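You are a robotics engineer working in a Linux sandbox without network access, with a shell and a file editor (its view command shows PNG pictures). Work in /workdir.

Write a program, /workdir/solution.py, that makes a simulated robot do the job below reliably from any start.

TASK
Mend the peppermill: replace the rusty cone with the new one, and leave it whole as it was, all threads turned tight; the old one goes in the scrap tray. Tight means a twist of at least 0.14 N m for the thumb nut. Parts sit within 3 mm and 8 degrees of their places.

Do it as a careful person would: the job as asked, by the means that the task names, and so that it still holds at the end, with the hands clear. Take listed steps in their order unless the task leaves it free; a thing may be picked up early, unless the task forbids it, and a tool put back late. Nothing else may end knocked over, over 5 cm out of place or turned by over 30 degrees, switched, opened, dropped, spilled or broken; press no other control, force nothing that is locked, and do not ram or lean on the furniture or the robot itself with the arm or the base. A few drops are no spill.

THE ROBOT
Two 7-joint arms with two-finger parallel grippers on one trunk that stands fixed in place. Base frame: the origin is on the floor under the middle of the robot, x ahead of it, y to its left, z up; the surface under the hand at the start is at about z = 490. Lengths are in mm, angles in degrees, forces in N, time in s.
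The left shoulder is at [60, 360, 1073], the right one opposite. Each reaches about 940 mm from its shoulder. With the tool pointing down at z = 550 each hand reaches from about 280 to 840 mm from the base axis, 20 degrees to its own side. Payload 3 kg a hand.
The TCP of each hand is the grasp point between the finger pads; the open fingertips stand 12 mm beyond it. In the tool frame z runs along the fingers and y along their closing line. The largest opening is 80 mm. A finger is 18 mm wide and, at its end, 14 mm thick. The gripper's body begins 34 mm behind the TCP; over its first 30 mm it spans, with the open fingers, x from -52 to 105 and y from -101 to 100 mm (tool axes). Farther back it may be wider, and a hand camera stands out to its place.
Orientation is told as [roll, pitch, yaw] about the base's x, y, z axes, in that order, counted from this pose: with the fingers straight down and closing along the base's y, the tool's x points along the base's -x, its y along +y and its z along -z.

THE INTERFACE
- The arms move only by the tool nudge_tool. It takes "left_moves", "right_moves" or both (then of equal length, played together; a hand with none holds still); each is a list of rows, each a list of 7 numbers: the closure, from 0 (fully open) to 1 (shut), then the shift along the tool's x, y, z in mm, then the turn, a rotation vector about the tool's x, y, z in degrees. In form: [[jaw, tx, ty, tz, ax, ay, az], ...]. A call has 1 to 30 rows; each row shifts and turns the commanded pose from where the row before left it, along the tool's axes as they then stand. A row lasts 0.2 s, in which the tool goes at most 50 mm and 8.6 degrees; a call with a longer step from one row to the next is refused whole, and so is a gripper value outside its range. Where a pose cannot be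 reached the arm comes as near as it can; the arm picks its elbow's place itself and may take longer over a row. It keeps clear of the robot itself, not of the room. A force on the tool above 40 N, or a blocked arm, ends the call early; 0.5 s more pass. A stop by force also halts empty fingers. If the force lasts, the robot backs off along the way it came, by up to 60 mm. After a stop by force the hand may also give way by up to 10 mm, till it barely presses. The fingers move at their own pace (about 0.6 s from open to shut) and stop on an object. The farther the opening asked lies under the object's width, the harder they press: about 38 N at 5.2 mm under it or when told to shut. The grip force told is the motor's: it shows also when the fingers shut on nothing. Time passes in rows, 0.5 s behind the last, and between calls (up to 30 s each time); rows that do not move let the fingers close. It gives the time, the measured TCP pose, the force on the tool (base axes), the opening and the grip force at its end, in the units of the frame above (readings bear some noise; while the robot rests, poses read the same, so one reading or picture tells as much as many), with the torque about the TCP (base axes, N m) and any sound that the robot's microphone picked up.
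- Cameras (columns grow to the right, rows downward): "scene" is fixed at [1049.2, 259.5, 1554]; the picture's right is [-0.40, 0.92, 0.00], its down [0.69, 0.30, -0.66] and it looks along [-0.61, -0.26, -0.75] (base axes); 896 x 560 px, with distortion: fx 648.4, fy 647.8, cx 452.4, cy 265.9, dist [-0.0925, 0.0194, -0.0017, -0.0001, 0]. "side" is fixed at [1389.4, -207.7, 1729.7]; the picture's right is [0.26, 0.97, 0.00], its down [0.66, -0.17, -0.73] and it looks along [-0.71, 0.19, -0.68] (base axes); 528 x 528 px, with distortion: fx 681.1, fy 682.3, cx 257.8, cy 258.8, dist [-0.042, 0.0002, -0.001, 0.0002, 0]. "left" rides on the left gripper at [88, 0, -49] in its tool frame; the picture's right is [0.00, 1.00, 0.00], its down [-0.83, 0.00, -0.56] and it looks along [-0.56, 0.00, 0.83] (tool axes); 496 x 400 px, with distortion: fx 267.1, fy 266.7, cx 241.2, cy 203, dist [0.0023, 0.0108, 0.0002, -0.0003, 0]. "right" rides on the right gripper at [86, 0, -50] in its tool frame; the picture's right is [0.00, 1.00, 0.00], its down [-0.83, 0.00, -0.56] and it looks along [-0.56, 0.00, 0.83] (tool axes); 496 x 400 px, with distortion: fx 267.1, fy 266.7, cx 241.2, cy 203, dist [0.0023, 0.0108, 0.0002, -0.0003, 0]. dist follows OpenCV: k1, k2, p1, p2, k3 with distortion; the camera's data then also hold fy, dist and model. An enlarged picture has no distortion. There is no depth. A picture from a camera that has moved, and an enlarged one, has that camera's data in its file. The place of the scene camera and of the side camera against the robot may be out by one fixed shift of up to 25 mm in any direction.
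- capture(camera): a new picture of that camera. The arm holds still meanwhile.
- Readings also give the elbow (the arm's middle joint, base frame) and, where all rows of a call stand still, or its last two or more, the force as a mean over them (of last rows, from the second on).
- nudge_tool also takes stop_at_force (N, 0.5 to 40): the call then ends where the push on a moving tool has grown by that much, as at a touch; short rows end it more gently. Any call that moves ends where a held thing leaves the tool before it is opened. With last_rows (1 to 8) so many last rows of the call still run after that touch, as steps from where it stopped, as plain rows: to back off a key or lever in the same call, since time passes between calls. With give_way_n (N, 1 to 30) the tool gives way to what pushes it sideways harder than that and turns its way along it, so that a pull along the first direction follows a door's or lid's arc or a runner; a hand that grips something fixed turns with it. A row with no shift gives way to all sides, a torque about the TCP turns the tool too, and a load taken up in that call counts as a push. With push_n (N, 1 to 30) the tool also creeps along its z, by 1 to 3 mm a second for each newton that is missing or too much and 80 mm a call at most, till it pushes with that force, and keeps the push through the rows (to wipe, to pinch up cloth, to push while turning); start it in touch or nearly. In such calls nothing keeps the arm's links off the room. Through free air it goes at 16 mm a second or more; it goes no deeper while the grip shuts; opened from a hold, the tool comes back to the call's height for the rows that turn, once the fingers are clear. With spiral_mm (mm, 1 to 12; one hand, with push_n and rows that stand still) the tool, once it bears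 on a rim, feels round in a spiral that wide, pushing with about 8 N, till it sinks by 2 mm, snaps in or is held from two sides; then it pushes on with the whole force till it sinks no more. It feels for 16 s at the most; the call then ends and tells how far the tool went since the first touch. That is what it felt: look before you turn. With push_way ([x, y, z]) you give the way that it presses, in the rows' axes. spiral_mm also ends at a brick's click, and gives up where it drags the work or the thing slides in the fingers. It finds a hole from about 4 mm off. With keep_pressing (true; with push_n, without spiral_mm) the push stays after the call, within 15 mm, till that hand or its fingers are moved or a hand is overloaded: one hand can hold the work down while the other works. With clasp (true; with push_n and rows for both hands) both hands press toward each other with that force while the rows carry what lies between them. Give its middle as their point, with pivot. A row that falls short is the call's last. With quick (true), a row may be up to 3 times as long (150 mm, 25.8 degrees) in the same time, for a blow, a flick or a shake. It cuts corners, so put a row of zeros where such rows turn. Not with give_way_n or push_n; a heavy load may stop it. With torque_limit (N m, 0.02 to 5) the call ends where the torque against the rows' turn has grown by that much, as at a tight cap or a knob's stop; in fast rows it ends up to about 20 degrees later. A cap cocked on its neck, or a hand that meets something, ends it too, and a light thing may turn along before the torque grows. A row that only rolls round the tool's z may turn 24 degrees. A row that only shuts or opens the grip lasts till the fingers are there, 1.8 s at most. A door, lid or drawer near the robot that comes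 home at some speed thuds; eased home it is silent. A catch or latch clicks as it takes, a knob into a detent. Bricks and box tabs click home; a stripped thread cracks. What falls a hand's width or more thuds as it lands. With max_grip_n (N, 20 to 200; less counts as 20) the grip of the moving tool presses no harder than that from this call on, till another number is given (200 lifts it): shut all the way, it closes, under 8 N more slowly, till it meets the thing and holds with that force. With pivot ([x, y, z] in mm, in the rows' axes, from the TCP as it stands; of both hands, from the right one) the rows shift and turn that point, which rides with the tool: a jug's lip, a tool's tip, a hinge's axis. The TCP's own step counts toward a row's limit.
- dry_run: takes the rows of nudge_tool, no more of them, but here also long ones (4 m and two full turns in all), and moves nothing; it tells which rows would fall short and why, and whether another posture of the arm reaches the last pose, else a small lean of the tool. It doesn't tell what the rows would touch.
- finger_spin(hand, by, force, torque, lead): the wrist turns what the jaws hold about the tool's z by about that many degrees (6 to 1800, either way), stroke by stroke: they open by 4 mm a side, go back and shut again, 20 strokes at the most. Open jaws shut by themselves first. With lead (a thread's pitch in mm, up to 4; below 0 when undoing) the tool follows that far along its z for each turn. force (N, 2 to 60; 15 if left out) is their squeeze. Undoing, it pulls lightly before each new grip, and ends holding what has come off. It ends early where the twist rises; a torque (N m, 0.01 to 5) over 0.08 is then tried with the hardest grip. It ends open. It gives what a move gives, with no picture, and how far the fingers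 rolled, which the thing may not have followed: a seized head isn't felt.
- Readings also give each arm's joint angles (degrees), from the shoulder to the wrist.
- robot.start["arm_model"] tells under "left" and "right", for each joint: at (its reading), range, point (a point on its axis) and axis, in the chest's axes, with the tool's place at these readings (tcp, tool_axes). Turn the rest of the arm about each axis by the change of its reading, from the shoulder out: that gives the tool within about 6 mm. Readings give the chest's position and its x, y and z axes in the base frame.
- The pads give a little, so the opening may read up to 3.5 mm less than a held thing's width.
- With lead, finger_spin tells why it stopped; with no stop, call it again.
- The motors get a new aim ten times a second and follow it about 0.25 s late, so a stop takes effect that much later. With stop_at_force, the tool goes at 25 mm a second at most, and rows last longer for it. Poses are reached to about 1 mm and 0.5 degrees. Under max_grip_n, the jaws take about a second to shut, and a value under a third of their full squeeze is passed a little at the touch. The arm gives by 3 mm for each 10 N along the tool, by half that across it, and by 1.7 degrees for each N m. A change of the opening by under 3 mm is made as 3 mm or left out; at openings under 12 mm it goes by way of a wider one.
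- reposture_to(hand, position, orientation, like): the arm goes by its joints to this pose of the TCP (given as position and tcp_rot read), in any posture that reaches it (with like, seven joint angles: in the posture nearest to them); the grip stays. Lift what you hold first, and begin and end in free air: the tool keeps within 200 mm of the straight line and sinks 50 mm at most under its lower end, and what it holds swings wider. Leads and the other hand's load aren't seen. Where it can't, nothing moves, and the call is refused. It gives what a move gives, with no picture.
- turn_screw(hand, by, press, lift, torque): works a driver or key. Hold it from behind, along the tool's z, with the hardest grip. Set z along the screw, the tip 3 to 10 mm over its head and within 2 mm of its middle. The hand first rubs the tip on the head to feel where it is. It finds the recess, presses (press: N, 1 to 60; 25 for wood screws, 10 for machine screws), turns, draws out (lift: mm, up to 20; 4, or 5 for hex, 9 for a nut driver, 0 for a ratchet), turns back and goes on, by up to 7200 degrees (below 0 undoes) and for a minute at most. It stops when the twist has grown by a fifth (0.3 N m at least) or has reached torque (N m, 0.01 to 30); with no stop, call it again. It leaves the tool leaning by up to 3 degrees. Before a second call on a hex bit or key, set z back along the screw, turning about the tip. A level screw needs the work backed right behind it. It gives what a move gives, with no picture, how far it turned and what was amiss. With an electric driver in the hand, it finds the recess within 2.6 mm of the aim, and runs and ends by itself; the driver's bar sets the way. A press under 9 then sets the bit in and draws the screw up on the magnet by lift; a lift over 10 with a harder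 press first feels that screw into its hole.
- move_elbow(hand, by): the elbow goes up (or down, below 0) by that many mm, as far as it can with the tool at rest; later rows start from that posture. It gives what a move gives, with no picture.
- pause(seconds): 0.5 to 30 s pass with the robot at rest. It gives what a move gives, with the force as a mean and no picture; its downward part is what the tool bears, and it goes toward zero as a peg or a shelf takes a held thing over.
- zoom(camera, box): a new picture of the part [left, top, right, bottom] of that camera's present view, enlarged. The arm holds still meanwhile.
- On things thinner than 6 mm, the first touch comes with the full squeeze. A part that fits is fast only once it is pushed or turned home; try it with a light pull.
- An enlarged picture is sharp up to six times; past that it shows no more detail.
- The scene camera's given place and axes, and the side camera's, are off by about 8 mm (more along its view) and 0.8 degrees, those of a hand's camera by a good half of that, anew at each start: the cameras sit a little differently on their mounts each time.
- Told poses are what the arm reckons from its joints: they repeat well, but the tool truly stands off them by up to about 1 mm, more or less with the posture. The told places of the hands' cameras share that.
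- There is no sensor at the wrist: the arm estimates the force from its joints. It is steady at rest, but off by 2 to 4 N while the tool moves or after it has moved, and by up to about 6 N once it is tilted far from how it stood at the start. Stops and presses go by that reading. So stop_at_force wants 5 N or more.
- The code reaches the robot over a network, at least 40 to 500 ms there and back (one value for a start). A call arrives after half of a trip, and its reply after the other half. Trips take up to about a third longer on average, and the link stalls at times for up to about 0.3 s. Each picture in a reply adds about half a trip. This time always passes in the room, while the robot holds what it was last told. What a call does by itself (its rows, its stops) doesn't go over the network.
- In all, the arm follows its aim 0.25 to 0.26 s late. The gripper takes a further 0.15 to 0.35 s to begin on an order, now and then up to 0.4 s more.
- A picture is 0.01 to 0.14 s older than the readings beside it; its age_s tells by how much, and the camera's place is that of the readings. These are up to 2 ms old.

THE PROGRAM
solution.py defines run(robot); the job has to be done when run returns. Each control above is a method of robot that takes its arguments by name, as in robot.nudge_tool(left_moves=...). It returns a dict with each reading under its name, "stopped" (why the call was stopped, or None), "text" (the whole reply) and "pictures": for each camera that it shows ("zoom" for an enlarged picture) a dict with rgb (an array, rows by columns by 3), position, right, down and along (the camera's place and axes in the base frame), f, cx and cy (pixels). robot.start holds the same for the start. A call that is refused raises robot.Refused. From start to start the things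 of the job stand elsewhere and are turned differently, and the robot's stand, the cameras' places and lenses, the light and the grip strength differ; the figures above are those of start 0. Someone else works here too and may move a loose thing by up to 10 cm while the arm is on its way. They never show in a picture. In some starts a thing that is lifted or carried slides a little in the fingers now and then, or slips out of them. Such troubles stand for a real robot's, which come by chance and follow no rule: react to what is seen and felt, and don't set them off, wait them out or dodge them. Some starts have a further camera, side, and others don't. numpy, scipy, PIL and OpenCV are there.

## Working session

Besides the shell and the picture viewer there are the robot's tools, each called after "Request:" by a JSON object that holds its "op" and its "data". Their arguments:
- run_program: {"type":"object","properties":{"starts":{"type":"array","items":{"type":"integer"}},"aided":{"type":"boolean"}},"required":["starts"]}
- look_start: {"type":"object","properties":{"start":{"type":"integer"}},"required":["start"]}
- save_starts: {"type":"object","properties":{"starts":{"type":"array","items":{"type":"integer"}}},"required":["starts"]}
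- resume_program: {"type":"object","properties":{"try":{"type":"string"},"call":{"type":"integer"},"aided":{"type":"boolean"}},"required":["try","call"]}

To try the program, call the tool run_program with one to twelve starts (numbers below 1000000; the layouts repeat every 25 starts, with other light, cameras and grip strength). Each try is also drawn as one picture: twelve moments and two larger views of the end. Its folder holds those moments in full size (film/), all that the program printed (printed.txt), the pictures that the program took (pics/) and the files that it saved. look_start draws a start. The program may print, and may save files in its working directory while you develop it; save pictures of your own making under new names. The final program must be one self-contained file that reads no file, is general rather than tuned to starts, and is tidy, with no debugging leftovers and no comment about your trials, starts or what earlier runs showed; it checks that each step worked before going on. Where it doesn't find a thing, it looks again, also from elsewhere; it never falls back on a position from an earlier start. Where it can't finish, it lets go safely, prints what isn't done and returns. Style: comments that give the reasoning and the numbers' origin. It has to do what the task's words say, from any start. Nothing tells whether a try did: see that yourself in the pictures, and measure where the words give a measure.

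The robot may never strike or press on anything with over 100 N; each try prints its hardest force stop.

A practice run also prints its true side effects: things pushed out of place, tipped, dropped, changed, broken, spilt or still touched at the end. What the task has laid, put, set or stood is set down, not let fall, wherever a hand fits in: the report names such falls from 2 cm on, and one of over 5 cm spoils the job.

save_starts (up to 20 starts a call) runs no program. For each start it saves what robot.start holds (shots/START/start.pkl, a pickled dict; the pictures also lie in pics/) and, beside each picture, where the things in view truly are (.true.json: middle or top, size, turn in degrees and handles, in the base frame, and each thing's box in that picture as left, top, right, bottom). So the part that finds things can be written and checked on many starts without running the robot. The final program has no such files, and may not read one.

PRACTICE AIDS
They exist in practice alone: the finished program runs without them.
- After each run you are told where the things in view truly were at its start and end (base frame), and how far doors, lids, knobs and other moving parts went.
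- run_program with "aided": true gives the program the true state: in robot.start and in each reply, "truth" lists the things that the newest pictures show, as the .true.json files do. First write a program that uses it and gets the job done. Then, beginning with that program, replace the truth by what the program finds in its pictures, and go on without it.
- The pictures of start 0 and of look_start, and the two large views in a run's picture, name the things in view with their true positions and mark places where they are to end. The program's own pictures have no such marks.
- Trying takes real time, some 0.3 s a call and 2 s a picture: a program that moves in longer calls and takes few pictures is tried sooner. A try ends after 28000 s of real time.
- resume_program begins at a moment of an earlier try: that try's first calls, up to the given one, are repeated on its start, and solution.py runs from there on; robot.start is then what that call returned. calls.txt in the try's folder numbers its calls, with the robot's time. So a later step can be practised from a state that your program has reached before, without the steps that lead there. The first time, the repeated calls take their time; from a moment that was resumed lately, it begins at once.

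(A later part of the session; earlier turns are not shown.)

```bash
cd /workdir && cat src/e_eyes.py
```

```text
# ------------------------------------------------------------------------- seeing and getting about

FOUND = 0.45   # the share of a model's edges that has to show for a thing to count as found
GLIMPSED = 0.3   # the same for a thing that is known to be there, and may be half hidden
LIKELY = 0.4   # the same over two views; bare table or another thing gives up to 0.35
SURE = 0.52    # from this share on, a search does not try further places
LEVEL = 6.0    # a thing that leans less than this counts as standing
LOOK_HEIGHT = RIM + 120.0   # the TCP over the mill's foot for a look: any held part clears the tip


class Bench:
    """What is known of the things on the table, and the looks and paths that go with it."""

    def __init__(self, robot):
        self.robot = robot
        self.arm = Arm(robot, 'left')
        self.lens = View(robot.start['pictures']['left'])
        self.mount = inv(self.arm.pose) @ self.lens.told
        self.error = np.eye(4)
        self.mill = self.board = None
        self.stack = {}    # the parts on the spindle, each with its pose in the mill's frame
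        self.loose = {}    # the things on the table, each with its pose
        self.lost = {}     # the things that have to be looked for, each with its last known pose
        self.searches = 0
        self.held = None   # the part in the fingers
        self.hold = None   # its pose in the tool frame
        self.grip_width = 0.0
        self.makeshift = False   # whether the present hold only serves to lay the part down
        self.nut_bias = None   # how much too high the pictures show the nut
        self.bare = None   # gives the distance from points to the edge of the bare table top
        self.spots = []    # where a part may be laid

    def place(self, part):
        return self.mill @ self.stack[part]

    def things(self, but=()):
        """Shape and pose of everything that stands on the table or sits on the spindle."""
        known = [(part.shape, self.place(part)) for part in self.stack if part not in but]
        known += [(thing.shape, pose) for thing, pose in self.loose.items() if thing not in but]
        return known + [(shape, pose) for shape, pose in ((MILL, self.mill), (BOARD, self.board))
                        if pose is not None and shape not in but]

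    def table(self):
        return self.mill[2, 3] - BOARD_THICKNESS

    def gaps(self, points, but=()):
        """The distances of points from the table and from all that is on it."""
        return np.min([points[:, 2] - self.table()]
                      + [shape.gap(apply(inv(at), points)) for shape, at in self.things(but)], 0)

    def clearance(self, pose, opening, load=True):
        """The least gap between the hand at this pose, with its load, and anything else."""
        points = hand_points(opening)
        if self.held and load:
            points = np.vstack([points, apply(self.hold, self.held.shape.points)])
        # The wrist's housing fits into a ball of 80 mm radius.
        return min(self.gaps(apply(pose, points)).min(),
                   self.gaps(self.arm.wrist(pose)[None])[0] - 80)

    def move(self, *goals):
        self.heed(self.arm.move(*goals))

    def heed(self, stopped):
        """After a move that had to run to its end."""
        self.check_fingers()
        if stopped:
            raise Setback(f'the arm was stopped: {stopped}')

    def check_fingers(self):
        if self.held and self.arm.opening < self.grip_width - 4:
            part, self.held = self.held, None
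            self.lost[part] = self.arm.pose @ self.hold
            raise Setback(f'the {part.name} slipped out of the fingers')

    def travel(self, goal):
        """Up, across and down. It crosses as low as is safe, so that a slip would fall little."""
        ends = (self.arm.aim, goal)
        opening = max(self.arm.opening, self.arm.asked)
        lowest = max(pose[2, 3] for pose in ends)
        for height in np.arange(lowest, max(lowest, self.mill[2, 3] + 280) + 1, 15):
            a, b = (self.arm.within_reach(shift(z=height - pose[2, 3]) @ pose, 0) for pose in ends)
            if all(self.clearance(pose, opening) > 12 for pose in self.arm.line(a, b, step=20)):
                break
        self.move(a, b, goal)

    def look(self, points, margin, but=()):
        """An enlarged picture that shows these points and margin mm around them."""
        local = apply(inv(self.arm.pose @ self.mount @ self.error), points)
        pixels = self.lens.pixels(local)
        extra = margin * self.lens.focal[0] / max(local[:, 2].mean(), 50.0)
        low = np.clip(pixels.min(axis=0) - extra, 0, self.lens.limit)
        high = np.clip(pixels.max(axis=0) + extra, 0, self.lens.limit)
        # The box keeps the picture's proportions, and more than six times shows nothing new.
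        half = self.lens.limit / 2 * np.clip(((high - low) / self.lens.limit).max(), 1 / 6, 1)
        middle = np.clip((low + high) / 2, half, self.lens.limit - half)
        box = np.round([*(middle - half), *(middle + half)]).astype(int).tolist()
        view = View(self.robot.zoom(camera='left', box=box)['pictures']['zoom'], self.error)
        if tray in but:   # its outline is strong, and the soft shadows along it must not count
            view.grain = max(view.grain, 8.0)
        view.screens = [(Shape(4.0, *finger_blocks(self.arm.opening)), self.arm.pose)]
        view.screens += [(shape, pose) for shape, pose in self.things(but) if shape is not BOARD]
        if self.held and self.held not in but:
            view.screens.append((self.held.shape, self.arm.pose @ self.hold))
        return view

    def vantage(self, point, height, swing=0.0):
        """A tool pose from which the camera, 88 mm behind the TCP, sees the point well."""
        # It stays off the robot's trunk and off the waiting right hand.
        point = np.maximum(point + [0, 0, height], (350, -280, 0))
        return self.arm.within_reach(tool(point, bearing(point - self.arm.shoulder) + swing))

    # ----- the mill

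    def spot_mill(self, view, height=None):
        """The mill's pose from its blue bowl and its edges; its yaw is good up to quarter turns."""
        best = (0.0, None)
        eye = view.pose[:3, 3]
        for rim in blue_bowls(view):
            if height is None:
                stretches = np.arange(0.86, 1.07, 0.02)
            else:
                stretches = [(height + RIM - eye[2]) / (rim[2] - eye[2])]
            poses = [shift(*(eye + (rim - eye) * stretch)) @ shift(z=-RIM) @ turn(z=yaw)
                     for stretch in stretches for yaw in range(0, 90, 5)]
            spread = [5, 5, 10 if height is None else 0.3, 0.1, 0.1, 5]
            best = best_of([best, locate(view, MILL, poses, 9, spread, tries=5)])
        return best[1] if best[0] > 0.35 else None

    def first_sight(self):
        """Find the mill from high up: where the cameras first showed blue, else all over."""
        height = self.arm.pose[2, 3]
        guesses = [rim for picture in self.robot.start['pictures'].values()
                   for rim in blue_bowls(View(picture))[:1]]
        for x, y, *_ in guesses + [(x, y) for x in (700, 500) for y in (150, -100, 400)]:
            self.move(self.arm.within_reach(tool((x - 60, y, height), 0)))
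            picture = self.robot.capture(camera='left')['pictures']['left']
            for rim in blue_bowls(View(picture)):
                view = self.look([rim - [0, 0, 20]], 115)
                pose = self.spot_mill(view)
                if pose is not None:
                    return view, pose
        raise Failure('the mill was not found')

    def calibrate(self):
        """Find the mill and, together with it, how the camera truly sits on the hand.

        The camera may be 12 mm off its told place, and a bore leaves a play of 0.4 mm. Views of
        the mill from three sides show the level part of that error and the camera's turn; the
        finger pads show the part along the fingers.
        """
        view, pose = self.first_sight()
        self.mill = pose
        views, poses = [view], [pose]
        for swing in (0, 130, -130):
            over = self.mill[:3, 3] + [0, 0, LOOK_HEIGHT + 15]
            self.travel(self.arm.within_reach(tool(over, self.arm.middle_yaw(over) + swing)))
            view = self.look(self.mill_top(), 25, but=[MILL])
            pose = self.spot_mill(view)
            if pose is None or apart(pose, self.mill) > 35:
                raise Setback('the mill was not where it had been seen')
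            views.append(view)
            poses.append(pose)

        # A first guess: the shift of the camera that makes the views agree on the mill's place.
        rows = [np.c_[np.eye(3), -view.told[:3, :3]] for view in views] + [np.eye(6)[3:] / 20]
        guess = np.linalg.lstsq(np.vstack(rows), np.concatenate([p[:3, 3] for p in poses]
                                                                + [np.zeros(3)]), rcond=None)[0]
        mill, error = shift(*guess[:3]) @ turn(z=bearing(pose[:3, 0])), shift(*guess[3:])
        sights = [(view, MILL) for view in views]
        spread = [8, 8, 8, 0.7, 0.7, 0.7, 8, 8, 8, 0.02, 0.02, 3]

        def place(x):
            camera = inv(varied(error, x[:6]))
            return [camera @ (inv(view.told) @ varied(mill, x[6:]) if shape is MILL
                              else inv(self.mount)) for view, shape in sights]

        x, _ = fit(sights, place, spread, (4, 3, 2, 1, 0.6))
        mill, error = varied(mill, x[6:]), varied(error, x[:6])

        self.error = error
        self.travel(self.arm.within_reach(tool(over, self.arm.middle_yaw(over))))
        rises = []
        for opening in (20.0, 40.0):
            self.arm.grip(opening)
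            pads = fingers(self.arm.opening)
            view = self.look(apply(self.arm.pose, pads.points), 14)
            view.screens = []
            starts = [shift(z=dz) @ self.arm.pose for dz in np.arange(-14, 14.1, 0.5)]
            share, pose = locate(view, pads, starts, 1.5, [1, 1, 3, 0.1, 0.1, 0.1])
            if share < FOUND:
                raise Setback('the finger pads were not seen')
            rises.append(pose[2, 3] - self.arm.pose[2, 3])
            sights.append((view, pads))
        # Pads that seem too high mean a camera, and with it a mill, that lie lower.
        lower = shift(z=-np.mean(rises))
        mill, error = lower @ mill, inv(view.told) @ lower @ view.told @ error
        x, share = fit(sights, place, spread)
        if share < FOUND:
            raise Setback('the views of the mill disagree')
        self.mill, self.error = self.level(varied(mill, x[6:])), varied(error, x[:6])

    @staticmethod
    def level(pose):
        return shift(*pose[:3, 3]) @ turn(z=bearing(pose[:3, 0]))

    def mill_top(self):
        return apply(self.mill, [(x, y, 85) for x in (-64, 64) for y in (-64, 64)]
                     + [(0, 0, SPINDLE_TIP + 14)])

    def see_mill(self):
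        """Renew the mill's pose from where the hand is. Returns the picture."""
        view = self.look(self.mill_top(), 3, but=[MILL])
        poses = [self.mill @ turn(z=yaw) for yaw in (0, -4, 4, -8, 8, -12, 12)]
        share, pose = locate(view, MILL, poses, 5, [3, 3, 0.3, 0.05, 0.05, 5], tries=2)
        if share < GLIMPSED:
            self.find_mill_again()
            raise Setback('the mill had been moved')
        self.mill = self.level(pose)
        return view

    def find_mill_again(self):
        if not self.held:   # the fingers may be shut on the nut, and would lift the mill by it
            self.arm.grip(NUT_WIDTH + 30)
        self.move(self.arm.within_reach(shift(z=self.mill[2, 3] + 300 - self.arm.aim[2, 3])
                                        @ self.arm.aim))
        for swing in (0, -100, 70):
            self.travel(self.vantage(self.mill[:3, 3], 330, swing))
            view = self.look([self.mill[:3, 3] + [0, 0, RIM]], 200, but=[MILL, *self.stack])
            pose = self.spot_mill(view, self.mill[2, 3])
            if pose is not None:
                old = bearing(self.mill[:3, 0])
                self.mill = shift(*pose[:3, 3]) @ turn(z=old + wrap(bearing(pose[:3, 0]) - old, 90))
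                return
        raise Failure('the mill was not found again')

    def see_on_spindle(self, view, part, yaws, rises):
        """The best fit of a part on the spindle: share of edges found, pose in the mill's frame."""
        screens = view.screens
        view.screens = [s for s in screens if s[0] not in (part.shape, MILL)] + [(MILL, self.mill)]
        poses = [self.mill @ shift(z=part.seat + rise) @ turn(z=yaw)
                 for yaw in yaws for rise in rises]
        # A loose crank sags by some degrees, the other parts stay level.
        lean = 2.5 if part is crank else 0.5
        share, pose = locate(view, part.shape, poses, 0.3, [0.2, 0.2, 1, lean, lean, 4])
        view.screens = screens
        local = inv(self.mill) @ pose
        return share, shift(z=local[2, 3]) @ turn(z=bearing(local[:3, 0]))

    def see_nut(self):
        """Renew the mill's pose and the nut's height on it. Returns its rise over the seat."""
        share, pose = self.see_on_spindle(self.see_mill(), nut, [0], np.arange(-1, 10, 0.4))
        if share < GLIMPSED:
            if self.rise() > THREAD - 2:   # so far up, it may have fallen off
                self.lost[nut] = self.place(nut)
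                del self.stack[nut]
            raise Setback('the thumb nut was not seen on the spindle')
        if self.nut_bias is None:   # at the first look it is still tight on its seat
            self.nut_bias = pose[2, 3] - nut.seat
        self.stack[nut] = shift(z=-self.nut_bias) @ pose
        return self.rise()

    def rise(self):
        return self.stack[nut][2, 3] - nut.seat

    def see_crank(self):
        """Renew the crank's yaw. The nut or a finger may hide its arm, so try other sides."""
        corners = apply(self.mill, [(x, y, crank.seat + 20) for x in (-75, 75) for y in (-75, 75)])
        for swing in (None, 100, -60):
            if swing:
                self.travel(self.vantage(self.mill[:3, 3], LOOK_HEIGHT + 15, swing))
            view = self.look(corners, 0, but=[crank])
            share, pose = self.see_on_spindle(view, crank, range(0, 360, 3), [0])
            if share > FOUND:
                self.stack[crank] = shift(z=crank.seat) @ turn(z=bearing(pose[:3, 0]))
                return
        raise Setback('the crank was not seen on the spindle')

    def see_hold(self):
        """Renew the held part's pose. Between the pads it can slide, and swing about their line."""
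        part, pose = self.held, self.arm.pose @ self.hold
        points = part.shape.points[np.hypot(*part.shape.points[:, :2].T) < 60]
        view = self.look(apply(pose, points), 8, but=[part])
        axes = self.arm.pose[:3, [2, 0, 1]]
        share, seen = refine(view, part.shape, pose, [0.5, 0.5, 0.5, 2, 0.5, 1], axes)
        poses = [self.arm.pose @ turn(y=swing) @ self.hold for swing in range(-18, 19, 3)]
        other, slid = locate(view, part.shape, poses, 7, [3, 3, 0.5, 2, 0.5, 4], axes)
        if other > share + 0.05:
            share, seen = other, slid
        if share < GLIMPSED:
            self.makeshift = True
            raise Setback(f'the {part.name} was not seen in the fingers')
        self.hold = inv(self.arm.pose) @ seen

    # ----- the table

    def survey(self):
        """Find the green board, and map the bare table top between it and the robot."""
        x, y, top = self.mill[:3, 3]
        self.travel(tool((x - 230, y + 40, top + 380), 0))
        view = View(self.robot.capture(camera='left')['pictures']['left'], self.error)
        cell, origin = 4.0, np.array([x - 400, y - 480])
        grid = origin + cell * np.stack(np.meshgrid(np.arange(190), np.arange(240)), -1)

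        def colours(height):
            return np.log(view.colours(np.dstack([grid, 0 * grid[..., 0] + height])) + 4)

        red, green, blue = np.moveaxis(colours(top), -1, 0)
        mask = ((green - red > 0.15) & (green - blue > -0.1)).astype(np.uint8)
        patches = cv2.findContours(cv2.morphologyEx(mask, cv2.MORPH_OPEN, np.ones((3, 3))),
                                   cv2.RETR_EXTERNAL, cv2.CHAIN_APPROX_NONE)[0]
        patches = [patch for patch in patches if cv2.contourArea(patch) * cell**2 > 4000]
        if not patches:
            raise Setback('the board was not seen')
        middle, sides, yaw = cv2.minAreaRect(np.vstack(patches))
        rough = (shift(*(origin + cell * np.array(middle)), self.table())
                 @ turn(z=yaw if sides[0] > sides[1] else yaw + 90))
        view.screens = self.things()
        share, pose = locate(view, BOARD, [rough @ turn(z=swing) for swing in (-1, 0, 1)], 8,
                             [3, 3, 0.1, 0.01, 0.01, 1])
        self.board = pose if share > FOUND else rough

        # Bare wood is what looks like the strip just around the board; its grooves are narrow.
        colour = cv2.medianBlur(colours(self.table()), 5)
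        gap = BOARD.gap(apply(inv(self.board), np.dstack([grid, 0 * red + top - 1])))
        unlike = colour - np.median(colour[(gap > 20) & (gap < 60)], axis=0)
        wood = ((abs(unlike[..., 0] - unlike[..., 1]) < 0.12) & (abs(unlike[..., 1]) < 0.4)
                & (abs(unlike[..., 1] - unlike[..., 2]) < 0.25) & (gap > 0))
        room = cell * cv2.distanceTransform(np.pad(wood, 1).astype(np.uint8), cv2.DIST_L2, 3)
        self.bare = lambda points: map_coordinates(
            room, ((points[:, :2] - origin) / cell + 1).T[::-1], order=1)
        # The robot's side of the mill comes first: a part that rolls off there stays in reach.
        self.spots = sorted(grid[::4, ::4][room[1:-1:4, 1:-1:4] > 40],
                            key=lambda spot: np.linalg.norm(spot - [x - 150, y + 40]))

    # ----- loose things

    def in_tray(self, part):
        if part not in self.loose or tray not in self.loose:
            return False
        x, y, _ = apply(inv(self.loose[tray]) @ self.loose[part], part.shape.middle)
        return abs(x) < 41.6 and abs(y) < 51.6

    def see_close(self, thing, pose, half):
        """The thing's pose within half mm of this one, from an enlarged picture, or None."""
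        view = self.look(apply(pose, thing.shape.points), half, but=[thing])
        upright = thing.shape.round and tilt(pose) < LEVEL
        swings = [0] if upright else np.arange(-16, 17, 4)
        lean = 0.3 if upright or thing is tray else 3.0
        poses = [shift(*pose[:3, 3]) @ turn(z=swing) @ shift(*-pose[:3, 3]) @ pose
                 for swing in swings]
        share, pose = locate(view, thing.shape, poses, half, [5, 5, 0.5, lean, lean, 5])
        return pose if share > FOUND and view.in_sight(thing.shape, pose) > 0.5 else None

    def two_sides(self, point, size):
        """Two tool poses whose cameras stand well apart and see past the mill to this point."""
        ring = point + size * np.array([(0, 0, 0), (1, 0, 0), (0, 1, 0), (-1, 0, 0), (0, -1, 0)])

        def sight(pose):
            camera = pose @ self.mount
            hidden = MILL.hides(apply(inv(self.mill), ring), apply(inv(self.mill), camera[:3, 3]))
            shown = self.lens.shows(self.lens.pixels(apply(inv(camera), ring)))
            return 0.1 + np.mean(shown & ~hidden)

        poses = [self.vantage(np.array([*point[:2], self.mill[2, 3]]), LOOK_HEIGHT + 15, swing)
                 for swing in sorted(range(-150, 151, 30), key=abs)]
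        return max(itertools.combinations(filter(self.arm.reaches, poses), 2),
                   key=lambda pair: math.prod(map(sight, pair))
                   * min(apart(*(pose @ self.mount for pose in pair)), 145))

    def rate(self, thing, views, pose):
        """Fit a suggested pose to two views. Returns how well it does, and the fitted pose."""
        share, pose = triangulate(*views, thing, pose)
        if thing.shape is CONE and all(rusty(view, pose) == (thing is new_cone) for view in views):
            return 0.0, pose
        share *= min(1, *(2 * view.in_sight(thing.shape, pose) for view in views))
        # It has to rest on something, and it cannot lie inside another thing.
        gaps = self.gaps(apply(pose, thing.shape.points))
        return share - 0.04 * max(abs(gaps.min()) - 2, 0) - np.mean(gaps < -2), pose

    def see_lying(self, thing, point):
        """The best fit (score, pose) of a thing that lies any way at about this point."""
        shape, views = thing.shape, []
        half = shape.size + 18
        for pose in self.two_sides(point, shape.size):
            self.travel(pose)
            views.append(self.look([point], half + 0.7 * shape.size, but=[thing]))
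        score, pose = best_of(self.rate(thing, pair, pose) for pair in (views, views[::-1])
                              for pose in sweep(pair[0], thing, point, half))
        twins = [pose @ shift(z=2 * waist) @ turn(x=180) for waist in thing.waists]
        score, pose = best_of([(score, pose), *(self.rate(thing, views, twin) for twin in twins)])
        if tilt(pose @ inv(thing.rest)) < LEVEL:
            pose = self.level(pose @ inv(thing.rest)) @ thing.rest
        # The two views give its height to 2 mm; those of table, board and tray are known better.
        gap = self.gaps(apply(pose, shape.points), but=[MILL, *self.stack]).min()
        return score, shift(z=-np.clip(gap, -2, 2) if gap < 5 else 0) @ pose

    def clues(self, thing, middle, fallen):
        """Where the thing may be, by a wide picture of this point; the likeliest place first."""
        points, strength = oddities(self.look([middle], 1000), thing.shape.size, middle[2] + 8)
        if fallen:   # known things are left out of that picture, but it may lie on or in them
            nooks = [*apply(self.mill, [(x, y, RIM - 6) for x in (-30, 30) for y in (-30, 30)]),
                     apply(self.mill, (0, 0, SPINDLE_TIP))]
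            if tray in self.loose:
                nooks.append(apply(self.loose[tray], (0, 0, 18)))
            points, strength = np.vstack([points, *nooks]), np.r_[strength, [0.3] * len(nooks)]
        distance = np.linalg.norm((points - middle)[:, :2], axis=1)
        order = np.argsort(-np.minimum(strength, 0.8) / (100 + distance))
        return points[order][distance[order] < 270][:10]

    def follow_clues(self, thing, middle, fallen, tried):
        """Yield the fits (score, pose) of a thing at the clues around a point, from two sides."""
        for swing in (0, -130):
            self.travel(self.vantage(middle, 300, swing))
            for point in self.clues(thing, middle, fallen):
                if all(np.linalg.norm(point - old) > 0.7 * thing.shape.size for old in tried):
                    tried.append(point)
                    score, pose = self.see_lying(thing, point)
                    yield score, pose
                    if score > GLIMPSED:   # a look that is centred on it may show more
                        yield self.see_lying(thing, apply(pose, thing.shape.middle))

    def search(self, thing, around, fallen=True):
        """Look for a thing near a pose, then farther out."""
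        self.searches += 1
        if self.searches > 36:
            raise Failure(f'the {thing.name} keeps getting lost')
        self.loose.pop(thing, None)
        self.lost[thing] = around
        best, tried = (LIKELY, None), []
        sure = SURE - 0.05 * (thing is new_cone)   # its skirt mirrors the ground, and hardly shows
        for offset in (0, 0), (0, 250), (0, -250), (-220, 0), (200, 0), (-220, 300), (-220, -300):
            middle = np.array([*(around[:2, 3] + offset), self.mill[2, 3]])
            if apart(shift(*middle), shift(*self.arm.shoulder)) > 1000:
                continue
            for hit in self.follow_clues(thing, middle, fallen, tried):
                best = best_of([best, hit])
                if best[0] > sure:
                    break
            if best[1] is not None:
                # Of the turns in which it looks the same, the nearest to the old one is likeliest.
                turns = [best[1] @ turn(z=yaw) for yaw in range(0, 360, thing.period)]
                self.loose[thing] = max(turns, key=lambda pose: pose[:3, 0] @ around[:3, 0])
                del self.lost[thing]
                return
        raise Failure(f'the {thing.name} was not found')

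    def find_lost(self, part):
        """A part that slipped may have slid back down the spindle, or lie on the table."""
        last = self.lost[part]
        self.loose.pop(part, None)
        self.arm.grip(40.0)
        if apart(last, self.mill) < 100:
            self.travel(self.vantage(self.mill[:3, 3], LOOK_HEIGHT))
            self.see_mill()
            seats = [self.mill @ shift(z=part.seat) @ turn(z=yaw) for yaw in range(0, 360, 90)]
            view = self.look(np.vstack([apply(seat, part.shape.points) for seat in seats]), 10)
            yaws = range(0, part.period, 3) if part in (crank, bridge) else [0]
            share, pose = self.see_on_spindle(view, part, yaws, [0] if part is crank else range(10))
            if share > FOUND:
                self.stack[part] = pose
                del self.lost[part]
                return
        self.search(part, last)
```

```bash
cd /workdir && cat src/b2_parts.py src/b_models.py; cat dev/debug.py dev/p3.py dev/p4.py dev/p5.py; cat dev/res.sh dev/rec.sh
```

```text
def finger_blocks(opening):
    """The whole fingers in the tool frame; they thicken outward toward the palm."""
    return [Block((-half, side * opening / 2, z0), (half, side * (opening / 2 + thick), z1))
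            for side in (-1, 1) for half, thick, z0, z1 in ((9, 15, -6, 12), (11, 27, -34, -6))]


# The rest of the hand as the fixed cameras show it, each part grown by 4 mm: the palm in two
# steps, a block on its back, the camera in two steps, and the wrist.
PALM = Shape(2.0, Block((-23, -104, -66), (23, 104, -31)), Block((-34, -104, -127), (34, 104, -63)),
             Block((-56, -20, -86), (0, 20, -42)), Block((0, -21, -102), (111, 21, -58)),
             Block((68, -21, -58), (101, 21, -46)), Block((-48, -48, -180), (48, 92, -106)))
BOARD = Shape(10.0, Block((-215, -150, 0), (215, 150, BOARD_THICKNESS),
                          frame(215, 150, BOARD_THICKNESS, 20) + frame(215, 150, 1, 20)))


def hand_points(opening):
    return np.vstack([PALM.points] + [block.surface(6.0) for block in finger_blocks(opening)])


def attitudes(yaws, pitches, rolls):
    return [turn(z=yaw) @ turn(y=pitch) @ turn(x=roll)
            for yaw, pitch, roll in itertools.product(yaws, pitches, rolls)]


ALL_ROUND, ACROSS = tuple(range(0, 360, 15)), (0, 180)


@dataclass(eq=False)
class Thing:
    name: str
    shape: Shape
    attitudes: list       # samples of the ways in which it may come to lie
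    seat: float = 0.0     # the height of its foot in the mill
    period: int = 360     # the turn after which it looks the same on the spindle
    grip: float = 0.0     # the TCP's height over its foot
    skews: tuple = ALL_ROUND   # yaws of the tool against it at which the fingers fit
    handles: tuple = ()   # (point, skews) of each shank or bar by which it can be carried
    rest: np.ndarray = field(default_factory=shift)   # how it stands on a level top
    waists: tuple = ()    # heights about which it can be flipped and look much the same

    def span(self, hold):
        """Middle and width of what is between the pads; they give by 0.8 mm in all."""
        x, y, z = apply(hold, self.shape.points).T
        y = y[(abs(x) < 9) & (abs(y) < 30) & (abs(z - 3) < 9)]
        return ((y.max() + y.min()) / 2, y.max() - y.min() - 0.8) if len(y) else (0.0, 0.0)

    def clears(self, hold):
        """Whether nothing but the pads touches it when it is held like this."""
        points, width = apply(hold, self.shape.points), self.span(hold)[1]
        return width > 10 and all(block.gap(points).min() > 0
                                  for block in [*finger_blocks(width + 3), *PALM.pieces])


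# The fingertips stand 12 mm beyond the TCP and are kept 1.5 mm or more over the part's foot.
# Bridge and cones are held higher, so that the palm stays over the spindle's tip.
nut = Thing('thumb nut', NUT, attitudes(range(0, 360, 20), [0], range(5, 180, 15)),
            156.0, 15, 14.5, handles=[((0, 0, 8), ALL_ROUND)], waists=(8.3,))
crank = Thing('crank', CRANK, attitudes(range(0, 360, 6), (-12, 0, 12), range(-80, 280, 20)),
              142.0, 360, 14.5, (0, -20, 20),
              [((KNOB, 0, 31), ALL_ROUND), ((0, 0, 8), ALL_ROUND), ((35, 0, 6), ACROSS)],
              shift(z=0.8) @ turn(y=2.5), waists=(7.0,))
# The wheel is the same on both faces.
wheel = Thing('setting wheel', WHEEL, attitudes(ALL_ROUND, [0], range(0, 91, 15)),
              132.0, 45, 13.5, handles=[((0, 0, 5), ALL_ROUND)])
bridge = Thing('bridge', BRIDGE, attitudes(range(0, 180, 6), range(-24, 25, 12), range(0, 360, 30)),
               RIM, 180, 14.5, ACROSS, [((x, 0, 6), ACROSS) for x in (0, 27, -27, 44, -44)],
               waists=(3.0, 6.5))
old_cone, new_cone = (Thing(name, CONE, attitudes(range(0, 360, 12), [0], range(0, 136, 15)),
                            88.0, 15, 45.0, handles=[((0, 0, 39), ALL_ROUND)])
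                      for name in ('rusty cone', 'new cone'))
tray = Thing('scrap tray', TRAY, attitudes(range(0, 180, 4), [0], [0]))
NUT_WIDTH = 26.2   # the opening that is read when the pads hold the nut
PITCH = 1.25       # of the spindle's M8 thread
THREAD = 7.5       # how far the nut rises from its seat till it is free


def rails(x0, x1, half, z):
    """The two long edges of a bar along x."""
    return [[(x0, y, z), (x1, y, z)] for y in (-half, half)]


def frame(half_x, half_y, z, corner):
    """The four sides of a rectangle, short of its rounded corners."""
    return (rails(corner - half_x, half_x - corner, half_y, z)
            + [[(x, corner - half_y, z), (x, half_y - corner, z)] for x in (-half_x, half_x)])


# Sizes are measured on the things themselves, in enlarged pictures from several sides. Each
# frame has its origin on the axis at the thing's foot, z upward and x along the bar or arm.
RIM, SPINDLE_TIP, BOARD_THICKNESS, TRAY_FLOOR = 118.0, 164.0, 14.0, 4.0
HOPPER_RADIUS, KNOB = 52.0, 80.0
MILL = Shape(
    3.0,
    Block((-64, -64, 0), (64, 64, 85), frame(64, 64, 85, 8)),
    Block((-7, -74, 10), (7, 74, 40)),   # the drawer's knob, on whichever side it is
    Lathe([(22, 85), (40, 98), (52, 114), (52, RIM)], [(52, RIM), (46, RIM)],
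          bore=(20, 32, 43, 46), outline=False),
    *(Block((x * 44, y * 12, RIM), (x * 54, y * 18, RIM + 6))   # the lugs beside the bridge
      for x in (-1, 1) for y in (-1, 1)),
    Lathe([(4, 85), (4, SPINDLE_TIP)], [], outline=False))
# The tray's edges are its rim's outer one and the line where its wall rounds off into the foot.
# The rim's inner edge is white on white and often faint, so only a third of it is counted.
TRAY = Shape(
    3.0,
    Block((-45, -55, 0), (45, 55, TRAY_FLOOR),
          frame(45.3, 55.2, 21.8, 10) + frame(45.3, 55.2, 7, 10) + frame(41.6, 51.6, 21.8, 33)),
    *(Block((s * 41.6, -55, 0), (s * 45.3, 55, 21.8)) for s in (-1, 1)),
    *(Block((-45, s * 51.6, 0), (45, s * 55.2, 21.8)) for s in (-1, 1)))
CONE = Shape(
    0.8,
    Lathe([(16.7, 0), (16.7, 4), (8.2, 24.1), (7.5, 24.5), (7.5, 42.9), (6.5, 44)],
          [(16.7, 0), (8.2, 24.1), (7.5, 42.9), (6.5, 44), (4.3, 44)], bore=4.3))
BRIDGE = Shape(
    1.0,
    Lathe([(14.5, 0), (14.5, 12.2), (14, 13)],
          [(14.5, 0.2), (14.5, 12.2), (14, 13), (9, 13), (8.2, 11.6), (8.2, 0)], bore=8.2),
    *(Block((s * 9, -10.9, 0), (s * 56, 10.9, 6),
            [line for z in (0.2, 6) for line in rails(s * 9, s * 52, 10.9, z)]
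            + [[(s * 56, -7, z), (s * 56, 7, z)] for z in (0.2, 6)]) for s in (-1, 1)))
WHEEL = Shape(
    1.0,
    Lathe([(18, 0), (18, 9.3), (17.4, 10)],
          [(18, 0.5), (18, 9.3), (17.4, 10), (5.15, 10), (4.35, 9.15), (4.7, 0)], bore=4.35))
CRANK = Shape(
    1.0,
    Lathe([(11.9, 0), (11.9, 13.2), (11.4, 14)],
          [(11.9, 0.4), (11.9, 13.2), (11.4, 14), (5.05, 14), (4.3, 13.15), (4.6, 0)], bore=4.3),
    Block((12, -6.1, 4.0), (87, 6.1, 7.2), rails(12, 86, 6.1, 4.0) + rails(12, 86, 6.1, 7.2)),
    Lathe([(4.5, 7.2), (6.5, 14), (11.5, 26.9), (10.8, 34.9), (4.8, 39.9)],
          [(10.8, 34.9), (4.8, 39.9)], at=(KNOB, 0)))
NUT = Shape(
    0.7,
    Lathe([(13.6, 0), (13.6, 14.5), (13.4, 15.5), (10.8, 18.5), (8.8, 20.4), (5.5, 21.7),
           (2, 22.3)], [(5.1, 0), (13.45, 1.1), (13.4, 15.5)]))

PADS_OFF = 0.37   # the pads' middle plane lies this far along the tool's y


def fingers(opening):
    """The dark finger pads in the tool frame, with the edges that the hand camera sees."""
    pads = []
    for side in (-1, 1):
        inner, outer = (PADS_OFF + side * (opening / 2 + d) for d in (0.0, 9.3))
        first, last = inner + side * 2, outer - side * 2
        pads.append(Block((-9, inner, -5.85), (9, outer, 9), [
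            [(9, first, 9), (9, last, 9)], [(9, first, -5.85), (9, last, -5.85)],
            [(-9, first, -5.85), (-9, last, -5.85)], [(9, outer, -5), (9, outer, 8)]]))
    return Shape(0.5, *pads)


# =========================================================================== dev logging
import pickle, time as _time
np.set_printoptions(suppress=True, precision=2, linewidth=200)
import resource
T0 = _time.time(); PK = open('log.pkl', 'wb'); STATE = dict(t=0.0, calls=0, truth={})
NAMES = {id(MILL): 'MILL', id(TRAY): 'TRAY', id(CONE): 'CONE', id(BRIDGE): 'BRIDGE', id(WHEEL): 'WHEEL', id(CRANK): 'CRANK', id(NUT): 'NUT', id(BOARD): 'BOARD'}
def _p(p): return '[%.2f %.2f %.2f y%.1f t%.1f]' % (*p[:3, 3], bearing(p[:3, 0]), tilt(p))
OUT = open('log.txt', 'w')
def say(*a): print('%d|%.0f' % (STATE['calls'], STATE['t']), *a, file=OUT, flush=True)
class Spy:
    def __init__(s, robot): s.r = robot; s.start = robot.start; s.Refused = robot.Refused
    def __getattr__(s, k):
        f = getattr(s.r, k)
        def call(**kw):
            if _time.time() - T0 > STATE.get('limit', 2400): raise RuntimeError('watchdog')
            r = f(**kw); STATE['calls'] += 1; STATE['t'] = r.get('time_s', STATE['t']); STATE['reply'] = r
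            for o in r.get('truth') or []:
                if isinstance(o, dict) and 'centre' in o: STATE['truth'][o['name']] = o
            if k == 'nudge_tool':
                extra = [l for l in r['text'].split('\n') if not l.startswith(('left_', 'right_', 'chest', 'time_s', 'left joints', 'right joints', 'stops so far'))]; extra = [l.replace('the force on the tool changed by as much as was asked; the commanded pose now lies on the row\'s line, as far along as the tool got', 'TOUCH') for l in extra]
                rows = kw.get('left_moves') or kw.get('right_moves')
                h = 'left' if 'left_moves' in kw else 'right'
                say((' N%d' if h == 'left' else ' R%d') % len(rows), {a: b for a, b in kw.items() if not a.endswith('moves')} or '', r[h + '_position'], r[h + '_tcp_rot'], 'F', r[h + '_wrist_force'], 'Tz', r[h + '_wrist_torque'][2], 'o', r[h + '_opening'], r[h + '_gripper_force'], extra or '')
            return r
        return call
_vinit = View.__init__
def _vi(s, picture, error=np.eye(4)):
    _vinit(s, picture, error); s.picture, s.error, s.call = picture, error, STATE['calls']
View.__init__ = _vi
def record(tag, view, shape, pose, share, **kw):
    pic = None
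    if STATE.get('lastview') != view.call: pic = dict(view.picture); pic['rgb'] = cv2.imencode('.png', pic['rgb'])[1]
    STATE['lastview'] = view.call
    b = STATE.get('bench')
    pickle.dump(dict(tag=tag, call=view.call, pic=pic, error=view.error, shape=NAMES.get(id(shape), 'PADS'), pose=pose, share=share,
                    screens=[(NAMES.get(id(s), 'FINGERS'), p) for s, p in view.screens], tool=b.arm.pose.copy(), opening=b.arm.opening, truth=dict(STATE['truth']), mill=b.mill, board=b.board, **kw), PK); PK.flush()
_locate = locate
def locate(view, shape, poses, *a, **kw):
    import sys
    t = _time.time(); share, pose = _locate(view, shape, poses, *a, **kw); who = sys._getframe(1).f_code.co_name
    say('SEE', who, NAMES.get(id(shape), 'PADS'), '%.2f' % share, _p(pose), '%.1fs' % (_time.time() - t)); record(who, view, shape, pose, share)
    return share, pose
_binit = Bench.__init__
def _bi(s, robot): _binit(s, robot); STATE['bench'] = s
Bench.__init__ = _bi
_sinit = Setback.__init__
def _si(s, *a): _sinit(s, *a); say('SETBACK', *a)
Setback.__init__ = _si
_amove = Arm.move
def _am(s, *g):
    r = _amove(s, *g); d = inv(g[-1]) @ s.pose
    if np.linalg.norm(d[:3, 3]) > 0.7 or tilt(d) > 0.4: say('RESID', d[:3, 3], round(tilt(d), 2))
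    return r
Arm.move = _am
def wrapped(fn):
    def run(robot):
        import traceback
        try: fn(Spy(robot))
        except Exception: say(traceback.format_exc()); print('EXC', traceback.format_exc().strip().split('\n')[-1][-200:])
        finally: say('END rss', resource.getrusage(0).ru_maxrss // 1024, 'cpu %.0f' % _time.process_time(), 'real %.0f' % (_time.time() - T0))
    return run
_see_hold = Bench.see_hold
def _sh(s):
    h = s.hold.copy(); _see_hold(s); f = lambda h: np.r_[apply(h, [0, 0, s.held.grip]), Rotation.from_matrix((h @ DOWN)[:3, :3]).as_euler('zyx', degrees=True)]
    say('HOLD', s.held.name, f(h), '->', f(s.hold))
Bench.see_hold = _sh
_refine = refine
def refine(view, shape, pose, *a, **kw):
    import sys
    share, p = _refine(view, shape, pose, *a, **kw); who = sys._getframe(1).f_code.co_name
    if who == 'see_hold': say('SEE tight', NAMES.get(id(shape)), '%.2f' % share, _p(p)); record('tight', view, shape, p, share)
    return share, p
_insist = Handler.insist
def _in(s, step, *a):
    say('STEP', step.__name__, *[getattr(x, 'name', x) for x in a]); return _insist(s, step, *a)
Handler.insist = _in
_lower = Handler.lower
def _lo(s, *a, **k):
    r = _lower(s, *a, **k); say('CONTACT %.2f' % r); return r
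Handler.lower = _lo
_cal = Bench.calibrate
def _ca(b):
    _cal(b); say('CAL', b.error[:3, 3], Rotation.from_matrix(b.error[:3, :3]).as_rotvec(degrees=True), _p(b.mill))
Bench.calibrate = _ca

_finit = Failure.__init__
def _fi(s, *a): _finit(s, *a); say('FAILURE', *a)
Failure.__init__ = _fi
for _n in ('set_on_table', 'turn_over', 'pick_up', 'drag', 'find_lost', 'search'):
    def _w(f, n=_n):
        def g(s, *a, **k):
            say('DO', n, *[getattr(x, 'name', '') for x in a[:1]]); return f(s, *a, **k)
        g.__name__ = n
        return g
    _c = Handler if _n in Handler.__dict__ else Bench
    setattr(_c, _n, _w(getattr(_c, _n)))
def _truth(part): return STATE['truth'].get(part.name) or STATE['truth'].get('mill ' + part.name) or {}
def _vs(part, pose):
    t = _truth(part)
    return 'truth %s tilt %s off %s' % (t.get('centre'), t.get('tilt'), (apply(pose, part.shape.middle) - t['centre']).round(1)) if t else 'no truth'
_close = Handler.close_on
def _cl(s, part, pose, grasp):
    say('GRASP', part.name, _p(pose), 'tool', s.arm.coordinates(grasp), 'askew %.0f' % tilt(inv(grasp) @ pose @ DOWN), _vs(part, pose)); return _close(s, part, pose, grasp)
Handler.close_on = _cl
_sweep = sweep
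def sweep(view, thing, point, half):
    r = _sweep(view, thing, point, half); record('sweep', view, thing.shape, r[0], 0.0, point=point, half=half, thing=thing.name); return r
_lying = Bench.see_lying
def _ly(s, thing, point):
    t = _time.time(); score, pose = _lying(s, thing, point)
    say('LYING', thing.name, 'at', point.round(0), 'score %.2f' % score, _p(pose), 'gap %.1f' % s.gaps(apply(pose, thing.shape.points)).min(), _vs(thing, pose), '%.0fs' % (_time.time() - t)); return score, pose
Bench.see_lying = _ly
_clues = Bench.clues
def _clu(s, thing, middle, fallen):
    look = s.look
    def spy(*a, **k):
        v = look(*a, **k); record('wide', v, thing.shape, shift(*middle), 0.0, thing=thing.name); return v
    s.look = spy
    try: return _clues(s, thing, middle, fallen)
    finally: del s.look
Bench.clues = _clu
_footing = Handler.footing
def _fo(s, part):
    r = _footing(s, part); say('FOOTING', None if r is None else round(tilt(r))); return r
Handler.footing = _fo
for _n in ('proper_grasp', 'makeshift_grasp', 'free_place'):
    def _w(f, n=_n):
        def g(s, *a):
            t = _time.time(); r = f(s, *a)
            if _time.time() - t > 3 or r is None: say('PLAN', n, 'none' if r is None else 'ok', '%.1f' % (_time.time() - t))
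            return r
        return g
    setattr(Handler, _n, _w(getattr(Handler, _n)))
run = wrapped(run)

# ---- dev fault injection: open the fingers at a random row of a carry
import random
INJ = dict(n=0, max=4, p=0.4, rng=None, on=False)
_travel = Bench.travel
def _tr(s, goal):
    if INJ['rng'] is None: INJ['rng'] = random.Random(int(s.home[0, 3] * 100) + SEED)
    INJ['on'] = bool(s.held) and INJ['n'] < INJ['max'] and np.linalg.norm(goal[:3, 3] - s.arm.aim[:3, 3]) > 120 and INJ['rng'].random() < INJ['p'] and s.arm.side == 'left' and not s.makeshift
    try: return _travel(s, goal)
    finally: INJ['on'] = False
Bench.travel = _tr
_play = Arm.play
def _pl(s, poses, **o):
    if not INJ['on']: return _play(s, poses, **o)
    INJ['on'] = False; INJ['n'] += 1
    k = INJ['rng'].randrange(0, min(len(poses), 27) - 2); rows = []
    for i, pose in enumerate(poses[:k + 3]):
        step = inv(s.aim) @ pose; s.aim = pose
        rows.append([1.0 if i < k else 1 - (s.opening + 10) / 80, *step[:3, 3].tolist(), *Rotation.from_matrix(step[:3, :3]).as_rotvec(degrees=True).tolist()])
    say('INJECT', STATE['bench'].held.name, k, 'of', len(poses), 'at', poses[min(k + 1, len(poses) - 1)][:3, 3] - STATE['bench'].mill[:3, 3])
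    s.read(s.robot.nudge_tool(left_moves=rows)); s.read(s.robot.nudge_tool(left_moves=[[1, 0, 0, 0, 0, 0, 0]]))
    return 'injected'
Arm.play = _pl
SEED = 5

# ---- dev: state dumps and resuming
_THINGS = {t.name: t for t in (nut, crank, wheel, bridge, old_cone, new_cone, tray)}
class _P(pickle.Pickler):
    def persistent_id(s, o): return o.name if isinstance(o, Thing) else None
class _U(pickle.Unpickler):
    def persistent_load(s, n): return _THINGS[n]
def _dump(s):
    if s.arm.side != 'left' or s.bare is None: return
    d = {k: v for k, v in vars(s).items() if k not in ('robot', 'arm', 'other', 'bare', 'lens')}
    d['_arms'] = [{k: v for k, v in vars(a).items() if k != 'robot'} for a in (s.arm, s.other)]
    d['_lens'] = {k: getattr(s.lens, k) for k in ('focal', 'centre', 'limit')}
    d['_bare'] = dict(zip(s.bare.__code__.co_freevars, [c.cell_contents for c in s.bare.__closure__]))
    d['_step'] = STATE.get('step')
    _P(open('state_%d.pkl' % STATE['calls'], 'wb')).dump(d)
_in5 = Handler.insist
def _i5(s, step, *a):
    for i, st in enumerate(s.plan()):
        if st[1].__name__ == step.__name__ and tuple(st[2:]) == a: STATE['step'] = i
    return _in5(s, step, *a)
Handler.insist = _i5
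for _c, _n in ((Bench, 'find_lost'), (Handler, 'proper_grasp')):
    def _w(f, n=_n):
        def g(s, *a): _dump(s); return f(s, *a)
        return g
    setattr(_c, _n, _w(getattr(_c, _n)))
def resume(path, last=99):
    def go(robot):
        STATE['calls'] = OFFSET
        d = _U(open(path, 'rb')).load(); m = Mender.__new__(Mender); STATE['bench'] = m; m.robot = robot
        m.arm, m.other = Arm.__new__(Arm), Arm.__new__(Arm)
        for a, v in zip((m.arm, m.other), d.pop('_arms')): vars(a).update(v); a.robot = robot
        m.lens = View.__new__(View); vars(m.lens).update(d.pop('_lens'))
        def mk(room, origin, cell): return lambda points: map_coordinates(room, ((points[:, :2] - origin) / cell + 1).T[::-1], order=1)
        m.misses = 0; m.bare = mk(**d.pop('_bare')); i = d.pop('_step'); vars(m).update(d)
        try:
            for st in m.plan()[i:i + last]: m.insist(*st[1:])
            print('resumed steps done')
        except Failure as e: print('Stopped', e)
        m.withdraw()
    return wrapped(go)
#!/bin/bash
# dev/res.sh run call [steps]
cd /workdir; echo "OFFSET = ${4:-$2}; run = resume('/workdir/runs/$1/state_$2.pkl', ${3:-1})" > /tmp/res_tail.py; dev/build.sh dev/debug.py dev/p3.py dev/p5.py /tmp/res_tail.py
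#!/bin/bash
for d in runs/$1; do echo "== $d"; grep -h "INJECT\|LYING\|SETBACK\|FAILURE\|PLAN\|FOOTING [^0]\|turn_over\|DO drag\|END\|Traceback\|GRASP.*askew [1-9]\|GRASP.* t[1-9][0-9]" $d/log.txt | sed -e 's/\([0-9][0-9]\)\.[0-9][0-9]\([] ]\)/\1\2/g; s/  */ /g; s/\.0,/,/g; s/\.0\]/]/g; s/score 0 /score 0 /' | cut -c1-${2:-200}; done
```

```bash
cd /workdir && ls runs/039_start129 | head -30; awk '{print substr($0,1,210)}' runs/039_start129/log.txt | grep -n "" | sed -n '1,10p'; wc -l runs/039_start129/log.txt
```

```text
calls.txt
film
film.png
log.pkl
log.txt
pics
printed.txt
solution.py
state_102.pkl
state_165.pkl
state_172.pkl
state_188.pkl
state_202.pkl
state_209.pkl
state_218.pkl
state_236.pkl
state_249.pkl
state_256.pkl
state_273.pkl
state_304.pkl
state_312.pkl
state_321.pkl
state_328.pkl
state_359.pkl
state_367.pkl
state_400.pkl
state_408.pkl
state_439.pkl
state_447.pkl
state_95.pkl
1:1|3  R14  [400.1, -559.0, 1145.8] [-0.1, -0.1, -0.1] F [0.1, -2.5, -2.0] Tz -0.13 o 80.0 0.0 
2:1|3 RESID [-0.1  1.  -0.2] 0.14
3:1|3 STEP _ca
4:2|6  N9  [726.9, 153.8, 1103.8] [0.0, 0.0, -0.1] F [0.2, -1.2, 0.6] Tz -0.01 o 80.0 0.1 
5:4|6 SEE spot_mill MILL 0.55 [802.19 162.22 783.68 y1.5 t0.0] 1.5s
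6:5|11  N15  [801.7, 162.6, 1036.8] [0.1, -0.1, -59.8] F [0.1, -0.6, 0.2] Tz 0.11 o 80.0 0.1 
7:6|11 SEE spot_mill MILL 0.69 [798.15 157.00 782.77 y1.3 t0.0] 1.0s
8:7|18  N23  [801.4, 162.7, 1036.9] [0.1, 0.0, 70.1] F [-0.3, -0.4, 1.9] Tz -0.02 o 80.0 0.0 
9:7|18 RESID [-0.18  0.9  -0.22] 0.1
10:8|18 SEE spot_mill MILL 0.65 [800.75 168.95 783.09 y1.5 t0.0] 1.0s
704 runs/039_start129/log.txt
```

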